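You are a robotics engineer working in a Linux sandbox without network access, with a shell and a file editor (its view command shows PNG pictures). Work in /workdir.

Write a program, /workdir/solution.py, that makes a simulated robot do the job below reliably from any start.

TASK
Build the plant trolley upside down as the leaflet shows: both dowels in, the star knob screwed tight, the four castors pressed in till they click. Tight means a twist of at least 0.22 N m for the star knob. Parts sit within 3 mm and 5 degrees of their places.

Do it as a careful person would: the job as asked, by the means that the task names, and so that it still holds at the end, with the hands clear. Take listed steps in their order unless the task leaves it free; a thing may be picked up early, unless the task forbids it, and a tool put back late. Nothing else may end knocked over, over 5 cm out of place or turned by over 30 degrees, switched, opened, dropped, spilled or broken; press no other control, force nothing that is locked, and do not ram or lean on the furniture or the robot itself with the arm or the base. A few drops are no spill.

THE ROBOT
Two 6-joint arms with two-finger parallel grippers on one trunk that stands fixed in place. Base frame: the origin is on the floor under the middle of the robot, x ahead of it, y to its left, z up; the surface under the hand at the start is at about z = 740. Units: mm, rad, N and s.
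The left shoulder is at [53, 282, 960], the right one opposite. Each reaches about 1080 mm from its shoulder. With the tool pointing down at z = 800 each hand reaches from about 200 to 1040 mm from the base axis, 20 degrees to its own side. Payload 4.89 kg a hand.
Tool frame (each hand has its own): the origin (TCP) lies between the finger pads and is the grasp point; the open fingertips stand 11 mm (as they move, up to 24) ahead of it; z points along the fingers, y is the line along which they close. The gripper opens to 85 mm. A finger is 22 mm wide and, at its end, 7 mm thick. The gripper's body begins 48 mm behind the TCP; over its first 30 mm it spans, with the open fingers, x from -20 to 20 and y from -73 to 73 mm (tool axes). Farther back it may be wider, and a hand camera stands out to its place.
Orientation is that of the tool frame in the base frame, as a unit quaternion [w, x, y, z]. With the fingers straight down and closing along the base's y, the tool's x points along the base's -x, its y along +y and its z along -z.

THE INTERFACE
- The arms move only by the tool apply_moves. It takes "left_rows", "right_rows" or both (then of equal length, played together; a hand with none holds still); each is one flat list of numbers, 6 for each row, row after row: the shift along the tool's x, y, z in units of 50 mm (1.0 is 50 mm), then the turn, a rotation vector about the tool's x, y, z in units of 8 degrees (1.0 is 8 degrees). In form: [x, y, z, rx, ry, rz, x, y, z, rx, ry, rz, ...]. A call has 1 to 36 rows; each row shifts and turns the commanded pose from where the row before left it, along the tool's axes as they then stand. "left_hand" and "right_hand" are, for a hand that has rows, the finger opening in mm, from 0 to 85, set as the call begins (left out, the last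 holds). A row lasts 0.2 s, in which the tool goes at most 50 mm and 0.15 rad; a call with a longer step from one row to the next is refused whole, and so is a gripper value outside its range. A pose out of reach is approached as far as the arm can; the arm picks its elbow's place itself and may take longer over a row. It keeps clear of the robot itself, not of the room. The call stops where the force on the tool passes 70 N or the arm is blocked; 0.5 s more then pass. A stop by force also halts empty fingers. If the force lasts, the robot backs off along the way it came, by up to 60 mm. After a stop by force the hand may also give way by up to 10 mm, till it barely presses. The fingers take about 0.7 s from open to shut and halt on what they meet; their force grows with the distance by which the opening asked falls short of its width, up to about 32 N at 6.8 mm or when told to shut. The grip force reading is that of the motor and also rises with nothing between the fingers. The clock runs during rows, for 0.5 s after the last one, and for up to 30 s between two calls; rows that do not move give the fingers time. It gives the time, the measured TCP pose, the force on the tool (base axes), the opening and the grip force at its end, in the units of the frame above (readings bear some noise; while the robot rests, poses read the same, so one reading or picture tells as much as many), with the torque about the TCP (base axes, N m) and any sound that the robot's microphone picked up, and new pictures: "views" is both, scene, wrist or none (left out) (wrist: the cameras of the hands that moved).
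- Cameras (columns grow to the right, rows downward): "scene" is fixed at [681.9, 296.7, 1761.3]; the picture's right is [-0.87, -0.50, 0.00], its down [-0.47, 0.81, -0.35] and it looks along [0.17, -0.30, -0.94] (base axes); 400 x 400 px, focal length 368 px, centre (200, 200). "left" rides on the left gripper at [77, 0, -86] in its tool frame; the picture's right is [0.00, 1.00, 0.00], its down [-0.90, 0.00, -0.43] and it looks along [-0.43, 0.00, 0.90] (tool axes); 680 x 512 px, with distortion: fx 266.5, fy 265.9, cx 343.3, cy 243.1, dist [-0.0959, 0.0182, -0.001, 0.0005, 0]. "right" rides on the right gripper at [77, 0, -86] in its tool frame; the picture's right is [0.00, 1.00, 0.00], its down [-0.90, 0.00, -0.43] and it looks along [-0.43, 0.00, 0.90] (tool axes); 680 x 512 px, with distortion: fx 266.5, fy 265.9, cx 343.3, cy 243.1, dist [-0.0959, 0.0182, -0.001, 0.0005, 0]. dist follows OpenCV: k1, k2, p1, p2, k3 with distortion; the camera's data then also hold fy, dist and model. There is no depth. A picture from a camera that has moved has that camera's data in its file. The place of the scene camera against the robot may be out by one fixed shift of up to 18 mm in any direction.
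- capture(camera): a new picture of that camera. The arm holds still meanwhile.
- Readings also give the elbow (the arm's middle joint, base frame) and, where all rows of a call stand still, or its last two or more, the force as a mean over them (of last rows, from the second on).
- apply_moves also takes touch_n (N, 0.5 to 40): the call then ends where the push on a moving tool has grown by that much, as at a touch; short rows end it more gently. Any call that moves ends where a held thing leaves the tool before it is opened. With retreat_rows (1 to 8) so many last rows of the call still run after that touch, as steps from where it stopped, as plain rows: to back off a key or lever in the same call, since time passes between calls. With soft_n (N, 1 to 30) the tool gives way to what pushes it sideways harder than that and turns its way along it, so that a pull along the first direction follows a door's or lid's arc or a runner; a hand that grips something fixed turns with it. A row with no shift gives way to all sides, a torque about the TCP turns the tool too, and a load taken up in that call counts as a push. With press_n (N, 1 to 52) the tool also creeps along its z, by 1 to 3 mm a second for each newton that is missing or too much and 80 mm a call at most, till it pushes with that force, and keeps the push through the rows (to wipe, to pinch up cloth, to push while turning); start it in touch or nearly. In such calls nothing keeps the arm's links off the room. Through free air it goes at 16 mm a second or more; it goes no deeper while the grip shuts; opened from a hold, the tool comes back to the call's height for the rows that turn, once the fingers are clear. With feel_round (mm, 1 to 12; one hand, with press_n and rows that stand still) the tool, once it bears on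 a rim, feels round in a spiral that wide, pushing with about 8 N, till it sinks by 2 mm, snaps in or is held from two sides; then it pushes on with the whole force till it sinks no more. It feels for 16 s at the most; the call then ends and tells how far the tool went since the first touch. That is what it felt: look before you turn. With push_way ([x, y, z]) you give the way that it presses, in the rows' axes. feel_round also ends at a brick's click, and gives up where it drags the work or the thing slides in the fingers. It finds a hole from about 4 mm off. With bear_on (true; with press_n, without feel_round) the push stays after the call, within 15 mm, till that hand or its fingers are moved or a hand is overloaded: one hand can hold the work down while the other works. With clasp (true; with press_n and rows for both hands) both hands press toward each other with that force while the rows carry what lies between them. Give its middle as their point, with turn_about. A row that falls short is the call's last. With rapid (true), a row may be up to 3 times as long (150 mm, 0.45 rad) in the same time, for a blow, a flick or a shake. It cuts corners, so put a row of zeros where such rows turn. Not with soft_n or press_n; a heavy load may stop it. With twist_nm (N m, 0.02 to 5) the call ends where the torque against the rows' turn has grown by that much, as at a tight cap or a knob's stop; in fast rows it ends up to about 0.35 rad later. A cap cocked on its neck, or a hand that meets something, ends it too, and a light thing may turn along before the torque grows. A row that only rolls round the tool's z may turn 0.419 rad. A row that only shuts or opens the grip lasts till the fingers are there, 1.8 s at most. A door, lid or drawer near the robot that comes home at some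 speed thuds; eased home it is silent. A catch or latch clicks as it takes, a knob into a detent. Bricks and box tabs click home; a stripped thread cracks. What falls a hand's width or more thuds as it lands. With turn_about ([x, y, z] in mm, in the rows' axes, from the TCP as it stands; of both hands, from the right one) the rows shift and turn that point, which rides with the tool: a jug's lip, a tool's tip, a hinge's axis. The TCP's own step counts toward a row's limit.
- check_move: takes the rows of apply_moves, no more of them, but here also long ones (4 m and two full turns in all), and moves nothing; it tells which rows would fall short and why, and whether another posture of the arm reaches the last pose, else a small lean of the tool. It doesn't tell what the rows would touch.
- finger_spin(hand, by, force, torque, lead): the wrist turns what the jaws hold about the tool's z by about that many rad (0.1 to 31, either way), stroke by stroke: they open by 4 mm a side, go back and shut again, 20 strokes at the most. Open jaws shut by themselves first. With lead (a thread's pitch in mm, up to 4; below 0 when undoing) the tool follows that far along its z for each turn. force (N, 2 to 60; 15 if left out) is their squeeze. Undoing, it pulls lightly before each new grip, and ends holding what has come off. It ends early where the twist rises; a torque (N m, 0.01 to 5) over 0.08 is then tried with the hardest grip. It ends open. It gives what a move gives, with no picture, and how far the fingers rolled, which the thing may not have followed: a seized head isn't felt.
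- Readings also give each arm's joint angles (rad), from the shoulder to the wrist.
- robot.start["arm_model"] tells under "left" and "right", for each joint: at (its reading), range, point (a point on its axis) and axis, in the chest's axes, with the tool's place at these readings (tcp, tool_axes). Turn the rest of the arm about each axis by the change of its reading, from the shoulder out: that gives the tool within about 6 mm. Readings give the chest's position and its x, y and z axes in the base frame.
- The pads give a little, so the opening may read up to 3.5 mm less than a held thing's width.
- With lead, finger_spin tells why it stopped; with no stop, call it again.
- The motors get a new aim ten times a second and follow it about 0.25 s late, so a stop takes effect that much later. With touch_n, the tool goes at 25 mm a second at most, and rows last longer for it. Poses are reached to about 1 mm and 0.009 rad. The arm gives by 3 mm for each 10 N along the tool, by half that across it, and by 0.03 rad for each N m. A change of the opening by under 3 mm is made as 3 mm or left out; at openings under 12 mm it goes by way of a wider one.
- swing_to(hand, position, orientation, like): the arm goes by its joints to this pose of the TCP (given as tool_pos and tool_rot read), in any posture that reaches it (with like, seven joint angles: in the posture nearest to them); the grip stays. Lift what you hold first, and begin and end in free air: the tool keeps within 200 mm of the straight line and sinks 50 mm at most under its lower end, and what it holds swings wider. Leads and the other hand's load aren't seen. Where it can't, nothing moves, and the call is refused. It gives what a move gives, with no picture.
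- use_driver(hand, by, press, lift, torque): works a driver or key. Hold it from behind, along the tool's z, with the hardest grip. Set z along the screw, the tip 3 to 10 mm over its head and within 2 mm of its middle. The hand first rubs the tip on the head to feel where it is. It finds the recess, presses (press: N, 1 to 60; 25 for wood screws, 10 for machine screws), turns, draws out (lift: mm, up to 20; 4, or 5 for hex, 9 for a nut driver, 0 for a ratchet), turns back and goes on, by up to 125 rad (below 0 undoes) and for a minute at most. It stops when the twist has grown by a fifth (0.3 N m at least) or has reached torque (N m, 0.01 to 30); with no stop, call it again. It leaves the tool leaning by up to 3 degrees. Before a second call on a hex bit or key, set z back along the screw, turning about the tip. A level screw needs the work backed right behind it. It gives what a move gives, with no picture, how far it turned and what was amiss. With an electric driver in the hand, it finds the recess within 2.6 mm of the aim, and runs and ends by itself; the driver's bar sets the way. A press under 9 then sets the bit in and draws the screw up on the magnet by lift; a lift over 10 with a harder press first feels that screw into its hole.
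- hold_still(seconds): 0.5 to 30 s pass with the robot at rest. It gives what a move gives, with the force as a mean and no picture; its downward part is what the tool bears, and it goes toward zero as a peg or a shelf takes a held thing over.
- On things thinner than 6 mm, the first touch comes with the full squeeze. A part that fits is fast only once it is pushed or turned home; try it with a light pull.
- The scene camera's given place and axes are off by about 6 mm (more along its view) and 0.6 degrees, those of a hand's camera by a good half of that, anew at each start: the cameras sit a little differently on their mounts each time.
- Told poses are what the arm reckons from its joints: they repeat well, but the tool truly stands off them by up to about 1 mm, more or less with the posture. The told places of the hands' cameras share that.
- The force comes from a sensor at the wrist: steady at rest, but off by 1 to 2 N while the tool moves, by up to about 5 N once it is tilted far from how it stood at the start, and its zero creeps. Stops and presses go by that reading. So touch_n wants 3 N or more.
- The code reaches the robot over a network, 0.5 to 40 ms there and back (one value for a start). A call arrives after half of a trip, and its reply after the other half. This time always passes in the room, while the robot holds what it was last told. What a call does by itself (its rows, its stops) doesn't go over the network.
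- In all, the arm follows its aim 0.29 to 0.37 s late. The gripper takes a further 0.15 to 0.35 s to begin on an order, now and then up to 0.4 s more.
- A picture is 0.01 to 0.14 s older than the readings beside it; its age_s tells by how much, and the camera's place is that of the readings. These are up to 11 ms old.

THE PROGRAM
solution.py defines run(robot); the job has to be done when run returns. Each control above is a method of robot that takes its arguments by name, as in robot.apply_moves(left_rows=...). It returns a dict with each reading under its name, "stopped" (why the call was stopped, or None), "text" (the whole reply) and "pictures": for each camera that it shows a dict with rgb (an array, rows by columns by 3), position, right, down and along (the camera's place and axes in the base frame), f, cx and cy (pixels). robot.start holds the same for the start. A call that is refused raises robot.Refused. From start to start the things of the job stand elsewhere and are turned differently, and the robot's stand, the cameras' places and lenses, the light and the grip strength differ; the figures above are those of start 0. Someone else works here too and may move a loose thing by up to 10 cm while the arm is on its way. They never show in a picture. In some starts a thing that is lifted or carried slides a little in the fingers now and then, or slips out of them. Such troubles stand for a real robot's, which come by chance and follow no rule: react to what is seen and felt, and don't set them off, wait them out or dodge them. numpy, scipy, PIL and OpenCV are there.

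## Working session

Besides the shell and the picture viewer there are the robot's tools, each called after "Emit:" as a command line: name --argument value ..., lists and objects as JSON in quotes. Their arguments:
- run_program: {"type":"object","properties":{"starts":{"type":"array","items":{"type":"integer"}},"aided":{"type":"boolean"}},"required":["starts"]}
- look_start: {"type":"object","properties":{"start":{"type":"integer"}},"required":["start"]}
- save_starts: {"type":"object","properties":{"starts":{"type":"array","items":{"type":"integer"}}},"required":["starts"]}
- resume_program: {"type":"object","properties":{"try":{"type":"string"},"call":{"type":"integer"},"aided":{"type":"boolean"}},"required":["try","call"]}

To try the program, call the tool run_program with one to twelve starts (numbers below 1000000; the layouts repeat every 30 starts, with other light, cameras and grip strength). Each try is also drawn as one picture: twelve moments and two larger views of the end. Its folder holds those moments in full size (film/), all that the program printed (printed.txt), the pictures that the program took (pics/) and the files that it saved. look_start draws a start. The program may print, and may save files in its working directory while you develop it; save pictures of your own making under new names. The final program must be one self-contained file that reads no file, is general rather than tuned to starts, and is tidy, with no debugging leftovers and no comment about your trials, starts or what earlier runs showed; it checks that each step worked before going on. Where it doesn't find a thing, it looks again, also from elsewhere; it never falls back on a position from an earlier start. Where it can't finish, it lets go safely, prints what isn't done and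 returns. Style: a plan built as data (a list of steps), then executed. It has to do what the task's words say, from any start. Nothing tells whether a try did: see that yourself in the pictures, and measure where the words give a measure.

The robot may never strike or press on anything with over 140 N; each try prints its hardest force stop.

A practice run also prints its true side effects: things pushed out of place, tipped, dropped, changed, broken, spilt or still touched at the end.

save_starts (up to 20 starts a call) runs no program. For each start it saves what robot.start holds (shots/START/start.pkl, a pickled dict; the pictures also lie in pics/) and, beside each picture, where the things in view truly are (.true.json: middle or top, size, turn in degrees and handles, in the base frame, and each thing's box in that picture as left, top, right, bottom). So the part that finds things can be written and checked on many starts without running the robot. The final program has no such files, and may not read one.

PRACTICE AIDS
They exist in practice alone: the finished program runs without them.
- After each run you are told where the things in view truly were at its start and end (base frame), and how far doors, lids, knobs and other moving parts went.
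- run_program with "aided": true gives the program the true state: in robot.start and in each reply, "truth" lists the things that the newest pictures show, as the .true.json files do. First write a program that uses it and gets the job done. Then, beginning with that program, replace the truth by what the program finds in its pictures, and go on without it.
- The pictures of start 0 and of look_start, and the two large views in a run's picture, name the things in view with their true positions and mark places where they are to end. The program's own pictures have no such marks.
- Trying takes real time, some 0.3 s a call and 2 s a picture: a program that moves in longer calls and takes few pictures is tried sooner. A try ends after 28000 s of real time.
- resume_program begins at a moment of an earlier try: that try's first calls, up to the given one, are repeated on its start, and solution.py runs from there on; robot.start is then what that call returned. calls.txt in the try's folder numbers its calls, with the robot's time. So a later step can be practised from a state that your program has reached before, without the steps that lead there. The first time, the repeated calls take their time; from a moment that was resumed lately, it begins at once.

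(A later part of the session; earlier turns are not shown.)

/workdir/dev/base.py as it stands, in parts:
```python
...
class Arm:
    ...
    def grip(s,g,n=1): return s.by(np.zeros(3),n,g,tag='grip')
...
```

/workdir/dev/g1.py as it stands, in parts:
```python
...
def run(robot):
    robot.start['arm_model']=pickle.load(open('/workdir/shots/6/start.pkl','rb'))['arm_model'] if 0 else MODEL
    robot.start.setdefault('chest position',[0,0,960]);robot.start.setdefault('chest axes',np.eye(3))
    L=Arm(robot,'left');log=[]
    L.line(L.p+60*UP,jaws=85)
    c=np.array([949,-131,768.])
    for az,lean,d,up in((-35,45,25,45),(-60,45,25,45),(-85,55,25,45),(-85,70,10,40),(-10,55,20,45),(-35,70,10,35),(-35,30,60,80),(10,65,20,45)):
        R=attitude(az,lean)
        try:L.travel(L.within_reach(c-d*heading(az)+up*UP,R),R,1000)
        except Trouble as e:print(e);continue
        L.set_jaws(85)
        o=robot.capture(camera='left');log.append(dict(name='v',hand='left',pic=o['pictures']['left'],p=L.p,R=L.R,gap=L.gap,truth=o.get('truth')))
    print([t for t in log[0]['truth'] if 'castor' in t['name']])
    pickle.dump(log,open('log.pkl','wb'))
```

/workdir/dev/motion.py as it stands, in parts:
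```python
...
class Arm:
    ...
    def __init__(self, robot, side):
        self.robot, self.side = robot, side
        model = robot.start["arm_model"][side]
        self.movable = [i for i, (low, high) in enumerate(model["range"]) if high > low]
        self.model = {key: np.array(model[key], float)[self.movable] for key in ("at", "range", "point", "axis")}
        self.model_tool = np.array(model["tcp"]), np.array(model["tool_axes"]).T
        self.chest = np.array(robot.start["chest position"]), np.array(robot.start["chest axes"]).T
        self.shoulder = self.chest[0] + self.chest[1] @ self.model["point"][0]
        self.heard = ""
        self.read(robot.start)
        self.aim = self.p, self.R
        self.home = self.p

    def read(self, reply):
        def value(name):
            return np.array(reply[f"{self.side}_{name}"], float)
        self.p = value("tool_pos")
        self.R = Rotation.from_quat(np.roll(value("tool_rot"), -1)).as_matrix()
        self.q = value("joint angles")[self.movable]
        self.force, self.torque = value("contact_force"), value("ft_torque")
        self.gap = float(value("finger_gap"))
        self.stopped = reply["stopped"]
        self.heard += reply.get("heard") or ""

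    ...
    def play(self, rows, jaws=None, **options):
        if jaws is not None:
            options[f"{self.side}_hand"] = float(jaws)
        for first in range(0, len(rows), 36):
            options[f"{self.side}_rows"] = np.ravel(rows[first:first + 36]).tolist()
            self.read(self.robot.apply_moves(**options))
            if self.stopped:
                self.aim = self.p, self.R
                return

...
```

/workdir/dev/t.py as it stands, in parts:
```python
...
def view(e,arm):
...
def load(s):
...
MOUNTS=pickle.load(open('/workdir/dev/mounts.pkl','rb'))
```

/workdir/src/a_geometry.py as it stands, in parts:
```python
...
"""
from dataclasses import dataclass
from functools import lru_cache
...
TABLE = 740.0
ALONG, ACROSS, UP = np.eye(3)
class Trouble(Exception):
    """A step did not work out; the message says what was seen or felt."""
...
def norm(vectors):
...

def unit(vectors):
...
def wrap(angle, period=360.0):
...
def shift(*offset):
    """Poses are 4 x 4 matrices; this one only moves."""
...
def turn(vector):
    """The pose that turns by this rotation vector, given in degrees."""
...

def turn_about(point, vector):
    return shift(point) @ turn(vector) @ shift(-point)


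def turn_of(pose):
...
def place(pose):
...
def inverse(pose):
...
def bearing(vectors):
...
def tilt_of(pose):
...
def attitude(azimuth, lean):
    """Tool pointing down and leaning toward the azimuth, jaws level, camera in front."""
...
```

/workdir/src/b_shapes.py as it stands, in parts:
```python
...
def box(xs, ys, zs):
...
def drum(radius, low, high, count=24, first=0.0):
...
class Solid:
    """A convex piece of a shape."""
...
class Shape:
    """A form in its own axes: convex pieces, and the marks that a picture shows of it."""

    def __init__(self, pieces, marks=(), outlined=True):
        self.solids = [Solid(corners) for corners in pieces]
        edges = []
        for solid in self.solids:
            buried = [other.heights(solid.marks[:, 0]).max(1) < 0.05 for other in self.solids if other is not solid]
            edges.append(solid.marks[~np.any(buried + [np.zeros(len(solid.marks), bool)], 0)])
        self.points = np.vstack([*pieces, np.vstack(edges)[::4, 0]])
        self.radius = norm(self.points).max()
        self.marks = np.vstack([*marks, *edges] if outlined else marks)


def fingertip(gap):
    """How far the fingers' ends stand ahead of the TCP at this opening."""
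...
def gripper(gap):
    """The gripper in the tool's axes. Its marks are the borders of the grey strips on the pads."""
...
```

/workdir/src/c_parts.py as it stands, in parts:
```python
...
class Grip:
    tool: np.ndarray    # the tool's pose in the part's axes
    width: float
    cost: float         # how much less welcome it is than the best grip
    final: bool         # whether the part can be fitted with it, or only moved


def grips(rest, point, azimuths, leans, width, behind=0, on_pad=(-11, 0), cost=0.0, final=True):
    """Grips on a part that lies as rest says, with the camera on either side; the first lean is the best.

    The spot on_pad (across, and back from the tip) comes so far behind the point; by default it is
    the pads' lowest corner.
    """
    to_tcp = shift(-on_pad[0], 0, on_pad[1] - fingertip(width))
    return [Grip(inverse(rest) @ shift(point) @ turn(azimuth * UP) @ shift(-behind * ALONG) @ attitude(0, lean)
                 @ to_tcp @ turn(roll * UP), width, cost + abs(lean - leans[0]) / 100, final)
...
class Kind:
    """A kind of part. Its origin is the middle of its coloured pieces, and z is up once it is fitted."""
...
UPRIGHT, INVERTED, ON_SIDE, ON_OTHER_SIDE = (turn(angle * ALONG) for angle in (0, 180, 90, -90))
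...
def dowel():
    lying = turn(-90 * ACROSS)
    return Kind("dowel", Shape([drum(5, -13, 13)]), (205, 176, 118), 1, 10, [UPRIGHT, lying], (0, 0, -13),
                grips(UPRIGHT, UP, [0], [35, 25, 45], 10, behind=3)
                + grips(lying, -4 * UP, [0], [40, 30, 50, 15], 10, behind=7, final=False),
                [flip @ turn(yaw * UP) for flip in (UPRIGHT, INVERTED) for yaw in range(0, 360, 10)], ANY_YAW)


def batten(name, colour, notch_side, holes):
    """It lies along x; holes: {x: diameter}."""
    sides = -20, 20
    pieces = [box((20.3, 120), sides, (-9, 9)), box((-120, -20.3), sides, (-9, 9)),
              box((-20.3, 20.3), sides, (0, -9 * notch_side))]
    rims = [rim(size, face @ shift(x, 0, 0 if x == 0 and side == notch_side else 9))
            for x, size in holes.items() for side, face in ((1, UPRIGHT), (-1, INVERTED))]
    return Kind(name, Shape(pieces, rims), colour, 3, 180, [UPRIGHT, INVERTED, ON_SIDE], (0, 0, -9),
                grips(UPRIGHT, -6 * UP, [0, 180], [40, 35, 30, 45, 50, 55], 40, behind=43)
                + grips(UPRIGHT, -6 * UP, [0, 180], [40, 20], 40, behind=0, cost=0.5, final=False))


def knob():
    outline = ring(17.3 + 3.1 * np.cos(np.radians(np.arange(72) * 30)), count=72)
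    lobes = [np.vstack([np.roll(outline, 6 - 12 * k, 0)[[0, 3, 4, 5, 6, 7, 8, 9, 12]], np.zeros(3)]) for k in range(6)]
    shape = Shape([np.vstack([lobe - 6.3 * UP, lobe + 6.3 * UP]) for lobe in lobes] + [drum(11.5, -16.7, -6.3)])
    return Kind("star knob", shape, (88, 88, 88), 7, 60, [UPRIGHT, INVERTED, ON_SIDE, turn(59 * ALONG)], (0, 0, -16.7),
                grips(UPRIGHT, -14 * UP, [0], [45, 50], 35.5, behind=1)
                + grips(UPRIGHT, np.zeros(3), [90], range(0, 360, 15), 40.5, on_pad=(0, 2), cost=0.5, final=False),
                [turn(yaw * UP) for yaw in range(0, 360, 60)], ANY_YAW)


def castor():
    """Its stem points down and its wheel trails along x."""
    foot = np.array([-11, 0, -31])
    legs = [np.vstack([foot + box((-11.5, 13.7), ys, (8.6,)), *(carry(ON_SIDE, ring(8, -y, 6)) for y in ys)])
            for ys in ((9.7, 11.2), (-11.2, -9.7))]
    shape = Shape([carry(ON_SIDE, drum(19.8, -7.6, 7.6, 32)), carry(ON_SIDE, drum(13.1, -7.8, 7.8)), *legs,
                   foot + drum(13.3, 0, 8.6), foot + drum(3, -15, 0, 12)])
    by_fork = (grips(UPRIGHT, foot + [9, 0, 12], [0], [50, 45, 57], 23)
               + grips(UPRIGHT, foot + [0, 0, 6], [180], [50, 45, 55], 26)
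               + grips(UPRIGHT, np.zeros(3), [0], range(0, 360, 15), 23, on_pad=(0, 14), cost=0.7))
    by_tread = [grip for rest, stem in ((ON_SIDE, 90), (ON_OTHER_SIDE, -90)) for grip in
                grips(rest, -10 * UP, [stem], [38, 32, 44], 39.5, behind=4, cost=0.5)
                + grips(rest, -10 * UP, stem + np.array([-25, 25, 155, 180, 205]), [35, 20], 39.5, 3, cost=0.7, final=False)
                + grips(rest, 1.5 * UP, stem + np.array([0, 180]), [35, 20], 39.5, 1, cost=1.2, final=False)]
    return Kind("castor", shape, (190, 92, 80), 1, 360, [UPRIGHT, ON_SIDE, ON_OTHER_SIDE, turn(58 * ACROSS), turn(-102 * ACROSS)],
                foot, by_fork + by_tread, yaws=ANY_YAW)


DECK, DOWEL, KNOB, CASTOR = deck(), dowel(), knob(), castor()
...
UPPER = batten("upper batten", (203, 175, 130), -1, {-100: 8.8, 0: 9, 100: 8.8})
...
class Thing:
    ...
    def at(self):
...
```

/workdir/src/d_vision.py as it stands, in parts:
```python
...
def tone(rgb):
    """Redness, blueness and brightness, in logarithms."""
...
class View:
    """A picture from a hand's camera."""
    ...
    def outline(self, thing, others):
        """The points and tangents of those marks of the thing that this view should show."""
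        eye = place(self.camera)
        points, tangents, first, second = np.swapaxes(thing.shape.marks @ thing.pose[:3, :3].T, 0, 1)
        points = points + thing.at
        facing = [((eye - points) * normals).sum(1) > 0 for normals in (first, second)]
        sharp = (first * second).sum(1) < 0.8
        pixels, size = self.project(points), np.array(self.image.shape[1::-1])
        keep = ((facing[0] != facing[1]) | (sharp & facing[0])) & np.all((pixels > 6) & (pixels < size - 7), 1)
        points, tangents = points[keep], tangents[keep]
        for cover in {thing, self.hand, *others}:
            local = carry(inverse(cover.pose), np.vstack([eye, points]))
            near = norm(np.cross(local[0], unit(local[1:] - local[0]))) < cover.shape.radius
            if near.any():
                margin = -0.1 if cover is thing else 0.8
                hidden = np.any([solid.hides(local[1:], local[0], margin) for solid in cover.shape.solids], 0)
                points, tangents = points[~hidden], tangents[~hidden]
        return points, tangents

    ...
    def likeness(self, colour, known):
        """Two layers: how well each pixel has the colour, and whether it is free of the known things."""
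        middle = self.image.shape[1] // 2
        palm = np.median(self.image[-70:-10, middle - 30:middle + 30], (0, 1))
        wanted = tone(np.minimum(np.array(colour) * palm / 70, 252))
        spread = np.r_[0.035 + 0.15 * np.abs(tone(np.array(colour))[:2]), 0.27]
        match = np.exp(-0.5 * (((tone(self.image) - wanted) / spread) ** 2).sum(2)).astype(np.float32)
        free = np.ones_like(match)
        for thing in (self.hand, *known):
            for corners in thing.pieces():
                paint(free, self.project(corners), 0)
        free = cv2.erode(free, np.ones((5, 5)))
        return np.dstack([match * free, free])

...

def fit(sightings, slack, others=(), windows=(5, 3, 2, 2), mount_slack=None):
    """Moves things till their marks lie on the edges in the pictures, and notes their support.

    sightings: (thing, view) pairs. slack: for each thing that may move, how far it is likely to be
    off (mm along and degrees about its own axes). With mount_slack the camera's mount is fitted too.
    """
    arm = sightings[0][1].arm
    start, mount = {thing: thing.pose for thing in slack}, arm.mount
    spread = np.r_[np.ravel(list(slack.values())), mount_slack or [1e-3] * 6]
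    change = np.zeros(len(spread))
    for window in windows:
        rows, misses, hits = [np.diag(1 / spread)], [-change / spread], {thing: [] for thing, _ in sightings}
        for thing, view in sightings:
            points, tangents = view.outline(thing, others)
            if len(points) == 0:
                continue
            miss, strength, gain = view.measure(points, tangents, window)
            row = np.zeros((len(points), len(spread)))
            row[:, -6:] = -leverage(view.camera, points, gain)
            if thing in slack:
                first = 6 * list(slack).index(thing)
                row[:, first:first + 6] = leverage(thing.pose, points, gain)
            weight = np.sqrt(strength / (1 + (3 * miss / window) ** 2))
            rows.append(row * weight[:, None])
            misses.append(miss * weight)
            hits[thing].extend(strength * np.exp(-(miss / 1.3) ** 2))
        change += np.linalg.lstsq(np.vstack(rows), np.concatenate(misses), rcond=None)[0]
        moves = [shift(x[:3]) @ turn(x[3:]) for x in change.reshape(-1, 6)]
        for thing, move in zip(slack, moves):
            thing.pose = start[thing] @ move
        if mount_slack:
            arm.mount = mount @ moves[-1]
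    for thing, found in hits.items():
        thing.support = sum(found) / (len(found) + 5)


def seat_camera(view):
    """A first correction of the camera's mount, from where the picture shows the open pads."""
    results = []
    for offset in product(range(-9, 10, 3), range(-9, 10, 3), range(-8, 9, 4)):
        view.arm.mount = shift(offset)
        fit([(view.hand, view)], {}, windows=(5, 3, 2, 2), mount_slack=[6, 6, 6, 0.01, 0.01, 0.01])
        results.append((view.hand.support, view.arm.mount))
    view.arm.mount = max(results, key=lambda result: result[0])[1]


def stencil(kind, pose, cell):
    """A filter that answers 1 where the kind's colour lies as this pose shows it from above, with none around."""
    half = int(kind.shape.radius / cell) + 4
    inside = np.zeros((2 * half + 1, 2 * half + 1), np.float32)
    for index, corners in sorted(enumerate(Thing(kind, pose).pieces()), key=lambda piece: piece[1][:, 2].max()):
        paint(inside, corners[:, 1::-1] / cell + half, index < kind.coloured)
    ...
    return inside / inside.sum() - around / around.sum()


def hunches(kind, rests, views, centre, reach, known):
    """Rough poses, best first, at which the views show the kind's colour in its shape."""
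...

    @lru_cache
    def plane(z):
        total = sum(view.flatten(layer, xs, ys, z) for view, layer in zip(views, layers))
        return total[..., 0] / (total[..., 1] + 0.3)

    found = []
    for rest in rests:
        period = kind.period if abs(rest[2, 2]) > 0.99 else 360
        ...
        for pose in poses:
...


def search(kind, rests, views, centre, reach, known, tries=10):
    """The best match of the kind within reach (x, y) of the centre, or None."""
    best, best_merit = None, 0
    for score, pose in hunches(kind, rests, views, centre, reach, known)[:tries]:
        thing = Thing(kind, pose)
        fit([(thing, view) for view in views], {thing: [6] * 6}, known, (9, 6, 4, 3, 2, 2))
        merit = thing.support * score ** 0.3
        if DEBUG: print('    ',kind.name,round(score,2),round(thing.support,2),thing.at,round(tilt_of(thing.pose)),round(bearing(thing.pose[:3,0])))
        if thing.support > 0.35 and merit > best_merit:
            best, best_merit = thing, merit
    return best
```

View /tmp/m.png

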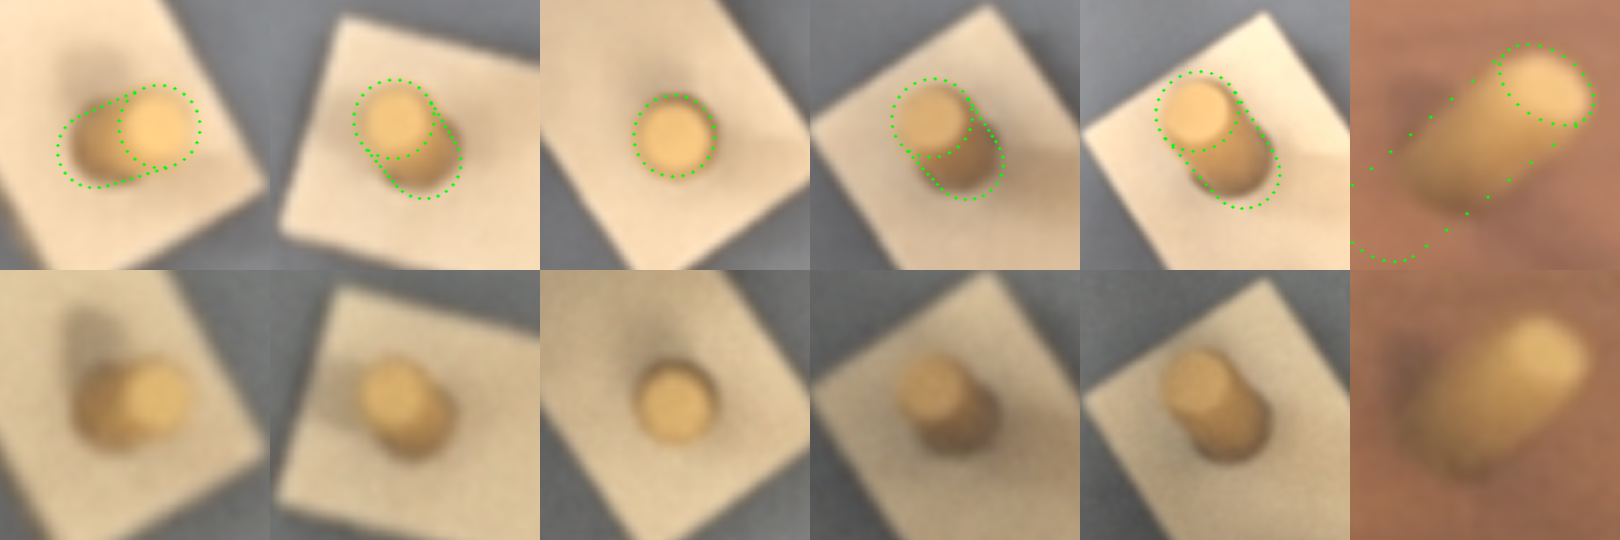

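```bash
cd /workdir; python3 - <<'E'
s=open('src/b_shapes.py').read()
s=s.replace('''    """A form in its own axes: convex pieces, and the marks that a picture shows of it."""

    def __init__(self, pieces, marks=(), outlined=True):
        self.solids = [Solid(corners) for corners in pieces]
''','''    """A form in its own axes: convex pieces, and the marks that a picture shows of it.

    Standing upright, it may be sunk in a hole up to the height socket.
    """

    def __init__(self, pieces, marks=(), outlined=True, socket=-np.inf):
        self.solids, self.socket = [Solid(corners) for corners in pieces], socket
''')
a=s.index('@lru_cache\ndef hand_points')
s=s[:a]+'''@lru_cache
def hand_points(gap):
    """Points of the gripper and of its camera, for judging clearance."""
    y, z = gap / 2, fingertip(gap)
    tips = box((-11, -5, 5, 11), (-y - 7, -y, y, y + 7), (z - 10, z - 5, z))
    return np.vstack([tips, gripper(gap).points, box((55, 100), (-25, 0, 25), (-115, -75))])
'''
open('src/b_shapes.py','w').write(s)
s=open('src/c_parts.py').read()
s=s.replace('''    return Kind("dowel", Shape([drum(5, -13, 13)]), (205''','''    shape = Shape([np.vstack([drum(5, -12, 12), drum(4.1, -13, 13)])], socket=-2)
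    return Kind("dowel", shape, (205''')
s=s.replace("foot + drum(3, -15, 0, 12)])","foot + drum(3, -15, 0, 12)], socket=-32)")
s=s.replace("(88, 88, 88)","(92, 93, 95)")
s=s.replace('''    final: bool         # whether the part can be fitted with it, or only moved
''','''    final: bool         # whether the part can be fitted with it, or only moved
    slant: float = 0.0  # the open jaws may stand askew by so much; they turn the part as they shut

    @property
    def opening(self):
        return round(self.width + 20)

    @property
    def approach(self):
        return turn_about(place(self.tool), self.slant * UP) @ self.tool if self.slant else self.tool
''')
s=s.replace('''    return Kind(name, Shape(pieces, rims), colour, 3, 180, [UPRIGHT, INVERTED, ON_SIDE], (0, 0, -9),
                grips(UPRIGHT, -6 * UP, [0, 180], [40, 35, 30, 45, 50, 55], 40, behind=43)
                + grips(UPRIGHT, -6 * UP, [0, 180], [40, 20], 40, behind=0, cost=0.5, final=False))
''','''    square = (grips(UPRIGHT, -6 * UP, [0, 180], [40, 35, 45, 50, 55], 40, behind=43)
              + grips(UPRIGHT, -6 * UP, [0, 180], [40, 20], 40, cost=0.5, final=False))
    askew = [replace(grip, slant=slant, cost=grip.cost + abs(slant) / 60) for grip in square for slant in range(-18, 19, 6)]
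    return Kind(name, Shape(pieces, rims), colour, 3, 180, [UPRIGHT, INVERTED, ON_SIDE], (0, 0, -9), askew)
''')
open('src/c_parts.py','w').write(s)
s=open('src/a_geometry.py').read()
s=s.replace("import dataclass","import dataclass, replace")
s=s.replace('''def turn_about(''','''def raised(pose, height):
    return shift(0, 0, height) @ pose


def turn_about(''')
open('src/a_geometry.py','w').write(s)
s=open('src/d_vision.py').read()
s=s.replace('''        points, tangents = points[keep], tangents[keep]
''','''        if tilt_of(thing.pose) < 20:
            keep &= thing.shape.marks[:, 0, 2] > thing.shape.socket
        points, tangents = points[keep], tangents[keep]
''')
s=s.replace("spread = np.r_[0.035 + 0.15 * np.abs(tone(np.array(colour))[:2]), 0.27]","spread = [0.033, 0.05, 0.27] + np.abs(tone(np.array(colour))) * [0.15, 0.1, 0]")
s=s.replace("windows=(5, 3, 2, 2), mount_slack=None):","windows=(5, 3, 2, 2), mount_slack=None, nudge=0.0):")
s=s.replace('''With mount_slack the camera's mount is fitted too.
''','''With mount_slack the camera's mount is fitted too.
    The fit begins so far off the first thing's pose as nudge says.
''')
s=s.replace('''    change = np.zeros(len(spread))
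    for window in windows:
''','''    change = np.zeros(len(spread))
    change[:6] = nudge

    def apply():
        moves = [shift(x[:3]) @ turn(x[3:]) for x in change.reshape(-1, 6)]
        for thing, move in zip(slack, moves):
            thing.pose = start[thing] @ move
        if mount_slack:
            arm.mount = mount @ moves[-1]

    apply()
    for window in windows:
''')
s=s.replace('''        moves = [shift(x[:3]) @ turn(x[3:]) for x in change.reshape(-1, 6)]
        for thing, move in zip(slack, moves):
            thing.pose = start[thing] @ move
        if mount_slack:
            arm.mount = mount @ moves[-1]
    for thing, found''','''        apply()
    for thing, found''')
a=s.index('def seat_camera');b=s.index('def stencil')
s=s[:a]+'''def refine(thing, views, slack, others):
    """Fits one thing, also from starts some way off; one of those must do clearly better to count."""
    start, results = thing.pose, []
    for nudge in [np.zeros(6)] + [sign * 1.3 * step for step in np.diag(slack) if step.max() > 2.5 for sign in (-1, 1)]:
        thing.pose = start
        fit([(thing, view) for view in views], {thing: slack}, others, (6, 4, 3, 2, 2), nudge=nudge)
        results.append((thing.support - 0.04 * nudge.any(), thing.support, thing.pose))
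    _, thing.support, thing.pose = max(results, key=lambda result: result[0])


def seat_camera(view):
    """A first correction of the camera's mount, from where the picture shows the open pads."""
    results = []
    for nudge in product(range(-9, 10, 3), range(-9, 10, 3), range(-12, 13, 4), [0], [0], [0]):
        view.arm.mount = np.eye(4)
        fit([(view.hand, view)], {}, mount_slack=[6, 6, 8, 0.01, 0.01, 0.01], nudge=nudge)
        results.append((view.hand.support, view.arm.mount))
    view.arm.mount = max(results, key=lambda result: result[0])[1]


'''+s[b:]
a=s.index('def search(')
s=s[:a]+'''def search(kind, rests, views, centre, reach, known, tries=10):
    """The best match of the kind within reach (x, y) of the centre, or None."""
    matches = []
    for score, pose in hunches(kind, rests, views, centre, reach, known)[:tries]:
        thing = Thing(kind, pose)
        best_views = sorted(views, key=lambda view: -len(view.outline(thing, known)[0]) / norm(thing.at - place(view.camera)))[:4]
        fit([(thing, view) for view in best_views], {thing: [6] * 6}, known, (9, 6, 4, 3, 2, 2))
        matches.append((score ** 0.3, thing, best_views))
    matches = sorted(matches, key=lambda match: -match[0] * match[1].support)[:3]
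    for _, thing, best_views in matches:
        refine(thing, best_views, [4] * 6, known)
    found = [(weight * thing.support, thing) for weight, thing, _ in matches if thing.support > 0.45]
    return max(found, key=lambda match: match[0])[1] if found else None
'''
open('src/d_vision.py','w').write(s)
E
cat > src/e_arms.py <<'E'


# ---------------------------------------------------------------------- arms

STILL = np.zeros(6)


class Arm:
    """One arm: its reach, its last readings and the pose that it was last told (aim)."""

    def __init__(self, robot, side):
        self.robot, self.side = robot, side
        model = robot.start["arm_model"][side]
        points, axes = np.array(model["point"]), np.array(model["axis"])
        self.shoulder = robot.start["chest position"] + points[0] @ robot.start["chest axes"]
        self.offset = (points[5] - points[0]) @ axes[1]
        self.length = norm(np.cross(np.diff(points[[0, 3, 4]], axis=0), axes[1])).sum()
        self.link = (points[6] - points[5]) @ axes[5]
        self.hand = (model["tcp"] - points[5]) @ model["tool_axes"][2]
        self.roll_limit = np.degrees(model["range"][6][1])
        self.mount = np.eye(4)      # how the camera stands off its told place
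        self.load = self.grip = self.hold = None    # the held thing, its grip and its pose in the tool's axes
        self.heard = ""
        self.read(robot.start)
        self.aim = self.pose

    def read(self, reply):
        def value(name):
            return np.array(reply[f"{self.side}_{name}"], float)
        self.pose = shift(value("tool_pos"))
        self.pose[:3, :3] = Rotation.from_quat(np.roll(value("tool_rot"), -1)).as_matrix()
        self.force, self.torque, self.gap = value("contact_force"), value("ft_torque"), float(value("finger_gap"))
        self.stopped = reply["stopped"]
        self.heard += reply.get("heard") or ""

    def posture(self, tools):
        """For tool poses: the arm's bearing, the reach to spare, the last joint's roll and the wrist's height."""
        pointing = tools[..., :3, 2]
        wrist = place(tools) - self.hand * pointing - self.shoulder
        swing = np.radians(bearing(wrist)) - np.arcsin(np.clip(self.offset / norm(wrist[..., :2]), -1, 1))
        sideways = np.stack([-np.sin(swing), np.cos(swing), 0 * swing], -1)
        link = unit(np.cross(pointing, sideways))
        wrist = wrist - self.link * link
        roll = bearing(np.einsum("...i,...ij->...j", -link, tools[..., :3, :2]))
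        return np.degrees(swing), self.length - norm(np.cross(wrist, sideways)), roll, wrist[..., 2] + self.shoulder[2]

    def strain(self, tools):
        """What it costs to work in these poses: nothing far from every limit, infinite beyond one."""
        _, spare, roll, height = self.posture(tools)
        margins = np.array([(spare - 7) / 30, (self.roll_limit - 2.5 - np.abs(roll)) / 6,
                            (height - TABLE - 80) / 40, (tools[..., 2, 2] + 0.47) / -0.1])
        return np.where(margins.min(0) < 0, np.inf, 0.3 * np.maximum(1 - margins, 0).sum(0))

    def facing(self, point, angle, lean):
        """An attitude at the point, turned off the arm's own bearing to the side that the wrist is on."""
        roll = self.posture(self.aim)[2]
        side = -np.sign(roll if abs(roll) > 60 else self.shoulder[1])
        return attitude(self.posture(shift(point) @ attitude(0, 0))[0] + side * angle, lean)

    def drawn_in(self, tools):
        """A row of poses, each moved toward the shoulder as far as it and its neighbours need."""
        inward = unit((self.shoulder - place(tools)) * [1, 1, 0])
        steps = np.arange(0, 400, 4)
        trials = np.repeat(tools[None], len(steps), 0)
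        trials[..., :3, 3] += steps[:, None, None] * inward
        needed = steps[(self.posture(trials)[1] > 7).argmax(0)]
        order = np.arange(len(tools))
        tools = tools.copy()
        tools[:, :3, 3] += (needed - 20 * np.abs(order[:, None] - order)).max(1)[:, None] * inward
        return tools

    def route(self, goal):
        """Poses from the aim to the goal, turning the way round that the last joint allows."""
        ends = np.array([self.aim, goal])
        swing, _, roll, _ = self.posture(ends)
        about = np.diff(swing + roll)[0]
        yaw = about + wrap(np.diff(bearing(ends[:, :3, 1]))[0] - about)
        tip = turn_of(inverse(self.aim) @ turn(-yaw * UP) @ goal)
        way = place(goal) - place(self.aim)
        shares = np.linspace(0, 1, 2 + int(max(norm(way) / 35, np.hypot(yaw, norm(tip)) / 7.5)))
        return self.drawn_in(np.array([shift(share * way) @ turn_about(place(self.aim), share * yaw * UP)
                                       @ self.aim @ turn(share * tip) for share in shares]))

    def rows_to(self, goal, step):
        """Rows for a straight move from the aim to the goal, which becomes the aim."""
        move = inverse(self.aim) @ goal
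        way, swing = place(move), turn_of(move)
        count = int(np.ceil(max(norm(way) / step, norm(swing) / 8) - 1e-3))
        self.aim = goal
        return [np.r_[way @ turn(swing * i / count)[:3, :3] / 50, swing / 8] / count for i in range(count)]

    def move(self, *goals, step=45, wait=0, rest=2, jaws=None, **options):
        """Straight through the goals, with still rows before (wait) and after (rest)."""
        rows = [STILL] * wait + [row for goal in goals for row in self.rows_to(goal, step)] + [STILL] * rest
        if jaws is not None:
            options[f"{self.side}_hand"] = float(jaws)
        for first in range(0, len(rows), 36):
            options[f"{self.side}_rows"] = np.ravel(rows[first:first + 36]).tolist()
            self.read(self.robot.apply_moves(**options))
            if self.stopped:
                self.aim = self.pose
                break
        if self.load:
            self.load.pose = self.pose @ self.hold
            if self.gap < self.grip.width - 6 or "left the tool" in (self.stopped or ""):
                lost, self.load = self.load, None
                raise Trouble(f"the {lost.kind.name} slipped out of the fingers")

    def trim(self):
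        """In free air: takes out what the measured pose stands off the aim."""
        goal = self.aim
        for _ in range(2):
            error = inverse(goal) @ self.pose
            if norm(place(error)) > 0.45 or norm(turn_of(error)) > 0.35:
                self.aim = self.pose
                self.move(goal)

    def look(self):
        return View(self.robot.capture(camera=self.side)["pictures"][self.side], self)
E
cat > /tmp/a.py <<'E'
exec(open('/workdir/dev/t.py').read())
for s in (0,8,19):
    st=pickle.load(open(f'/workdir/shots/{s}/start.pkl','rb'));r=types.SimpleNamespace(start=st)
    for h in('left','right'):
        a=Arm(r,h);q=np.array(st[h+'_joint angles']);print(h,a.shoulder,a.offset,a.length,a.link,a.hand,np.array(a.posture(a.pose)),np.degrees(q[[0,6]]),817-np.sqrt(425**2+392**2+2*425*392*np.cos(q[3])))
P=np.array([[pickle.load(open(f'/workdir/shots/{s}/start.pkl','rb'))[h+'_tool_pos'] for h in('left','right')] for s in range(30)]);print(P.min(0),P.max(0))
for s in range(1,10):
    V=load(s);arm=V[0].arm;arm.mount=MOUNTS[s];known=[];print(s,end=' ')
    for kind,vs,c,r in((UPPER,[0,2,3],(950,40),(220,460)),(KNOB,[0,1],(950,40),(220,460)),(DOWEL,[0,1,2,3],(950,40),(220,460)),(DOWEL,[0,1,2,3],(950,40),(220,460))):
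        t0=time.time();t=search(kind,kind.rests[:1],[V[i] for i in vs if i<30],c,r,known,6)
        if t:known.append(t);print(t.at.round(1),round(tilt_of(t.pose),1),round(t.support,2),round(time.time()-t0,1),end=' | ')
        else:print(kind.name,'NONE',end=' | ')
    print()
E
python3 /tmp/a.py
```

```text
left [ 59.9 420.1 960. ] -133.96591999999998 817.0230078307939 100.04811999999998 242.08106 [  -2.86  232.14    2.86 1242.58] [2.81 2.81] 232.29145873982054
right [  59.9 -419.9  960. ] 134.00367999999997 817.0379830491154 -100.08206000000006 242.10134 [  -9.41   68.57    9.41 1265.63] [-9.4 -9.4] 245.25587544113148
left [ 60.  420.1 960. ] -134.01034 816.9682367282971 99.97582000000001 242.02891 [ -12.91  262.29   12.91 1327.47] [12.89 12.78] 262.38862465775765
right [  60.  -419.9  960. ] 134.05893000000003 817.022338167839 -100.01917000000003 241.98926000000003 [ -53.73  251.96   53.62 1295.07] [-53.8  -53.69] 395.79152577984024
left [ 60. 420. 960.] -134.0331 817.0273614223887 99.98699000000003 242.02127999999996 [  -9.63  242.04    9.51 1262.92] [9.63 9.63] 241.77031102014485
right [  60. -420.  960.] 134.01063000000002 816.8821599880409 -100.02994000000001 241.99107 [  -5.85   93.92    5.85 1245.49] [-5.79 -5.79] 271.7365253071706
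[[ 395.9  162.2  995. ]
 [ 377.6 -626.8  993.9]] [[ 693.1  604.3 1100.7]
 [ 714.9 -191.  1102.3]]
1 [935.6 388.1 774.4] 0.4 0.91 1.6 | [ 850.1 -131.4  770. ] 0.3 0.81 2.6 | [899.8 231.8 770. ] 7.7 0.8 2.0 | [841.1 230.6 770.3] 1.7 0.77 1.1 | 
2 [935.1 388.  774.3] 0.3 0.89 1.5 | [ 850.3 -129.3  772.3] 0.2 0.81 2.4 | [900.5 230.3 766.2] 6.8 0.78 1.9 | [840.1 231.7 771.1] 7.0 0.72 1.5 | 
3 [935.2 388.1 773.9] 0.1 0.89 1.5 | [ 850.  -129.5  772. ] 0.1 0.83 2.4 | [900.2 230.7 768.2] 5.9 0.77 2.0 | [840.2 231.8 771. ] 7.5 0.73 1.5 | 
4 [935.3 387.7 774.2] 0.5 0.88 1.5 | [ 850.3 -130.4  771.1] 0.5 0.8 1.5 | [900.  231.  769.1] 5.6 0.78 1.2 | [840.1 231.6 770.7] 7.4 0.76 1.0 | 
5 [935.2 388.  774.1] 0.4 0.9 1.3 | star knob NONE | [839.9 231.5 770.3] 6.9 0.8 1.5 | [899.4 231.5 769.7] 8.0 0.78 1.2 | 
6 [935.3 388.  774.2] 0.3 0.87 1.5 | [ 850.3 -130.8  770.6] 1.1 0.73 1.4 | [899.4 230.6 768.1] 6.4 0.7 1.3 | [840.5 231.5 770.6] 6.9 0.67 1.0 | 
7 [934.7 388.  773.8] 0.1 0.91 1.5 | [ 850.1 -130.2  771.2] 0.6 0.83 2.4 | [898.8 230.  767.4] 7.1 0.74 2.0 | [839.5 231.  770.5] 5.6 0.73 1.5 | 
8 [935.1 388.2 774. ] 0.1 0.93 1.6 | [ 849.9 -131.   770.9] 0.7 0.82 2.3 | [899.7 229.1 765.8] 4.1 0.77 1.8 | [839.7 231.  770.3] 4.9 0.76 1.5 | 
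9 [935.  388.1 773.9] 0.1 0.92 1.5 | [ 850.  -131.4  770.4] 1.5 0.78 2.5 | [900.1 230.4 766.7] 7.4 0.75 2.5 | [839.6 231.2 770.5] 6.6 0.72 2.2 | 
```

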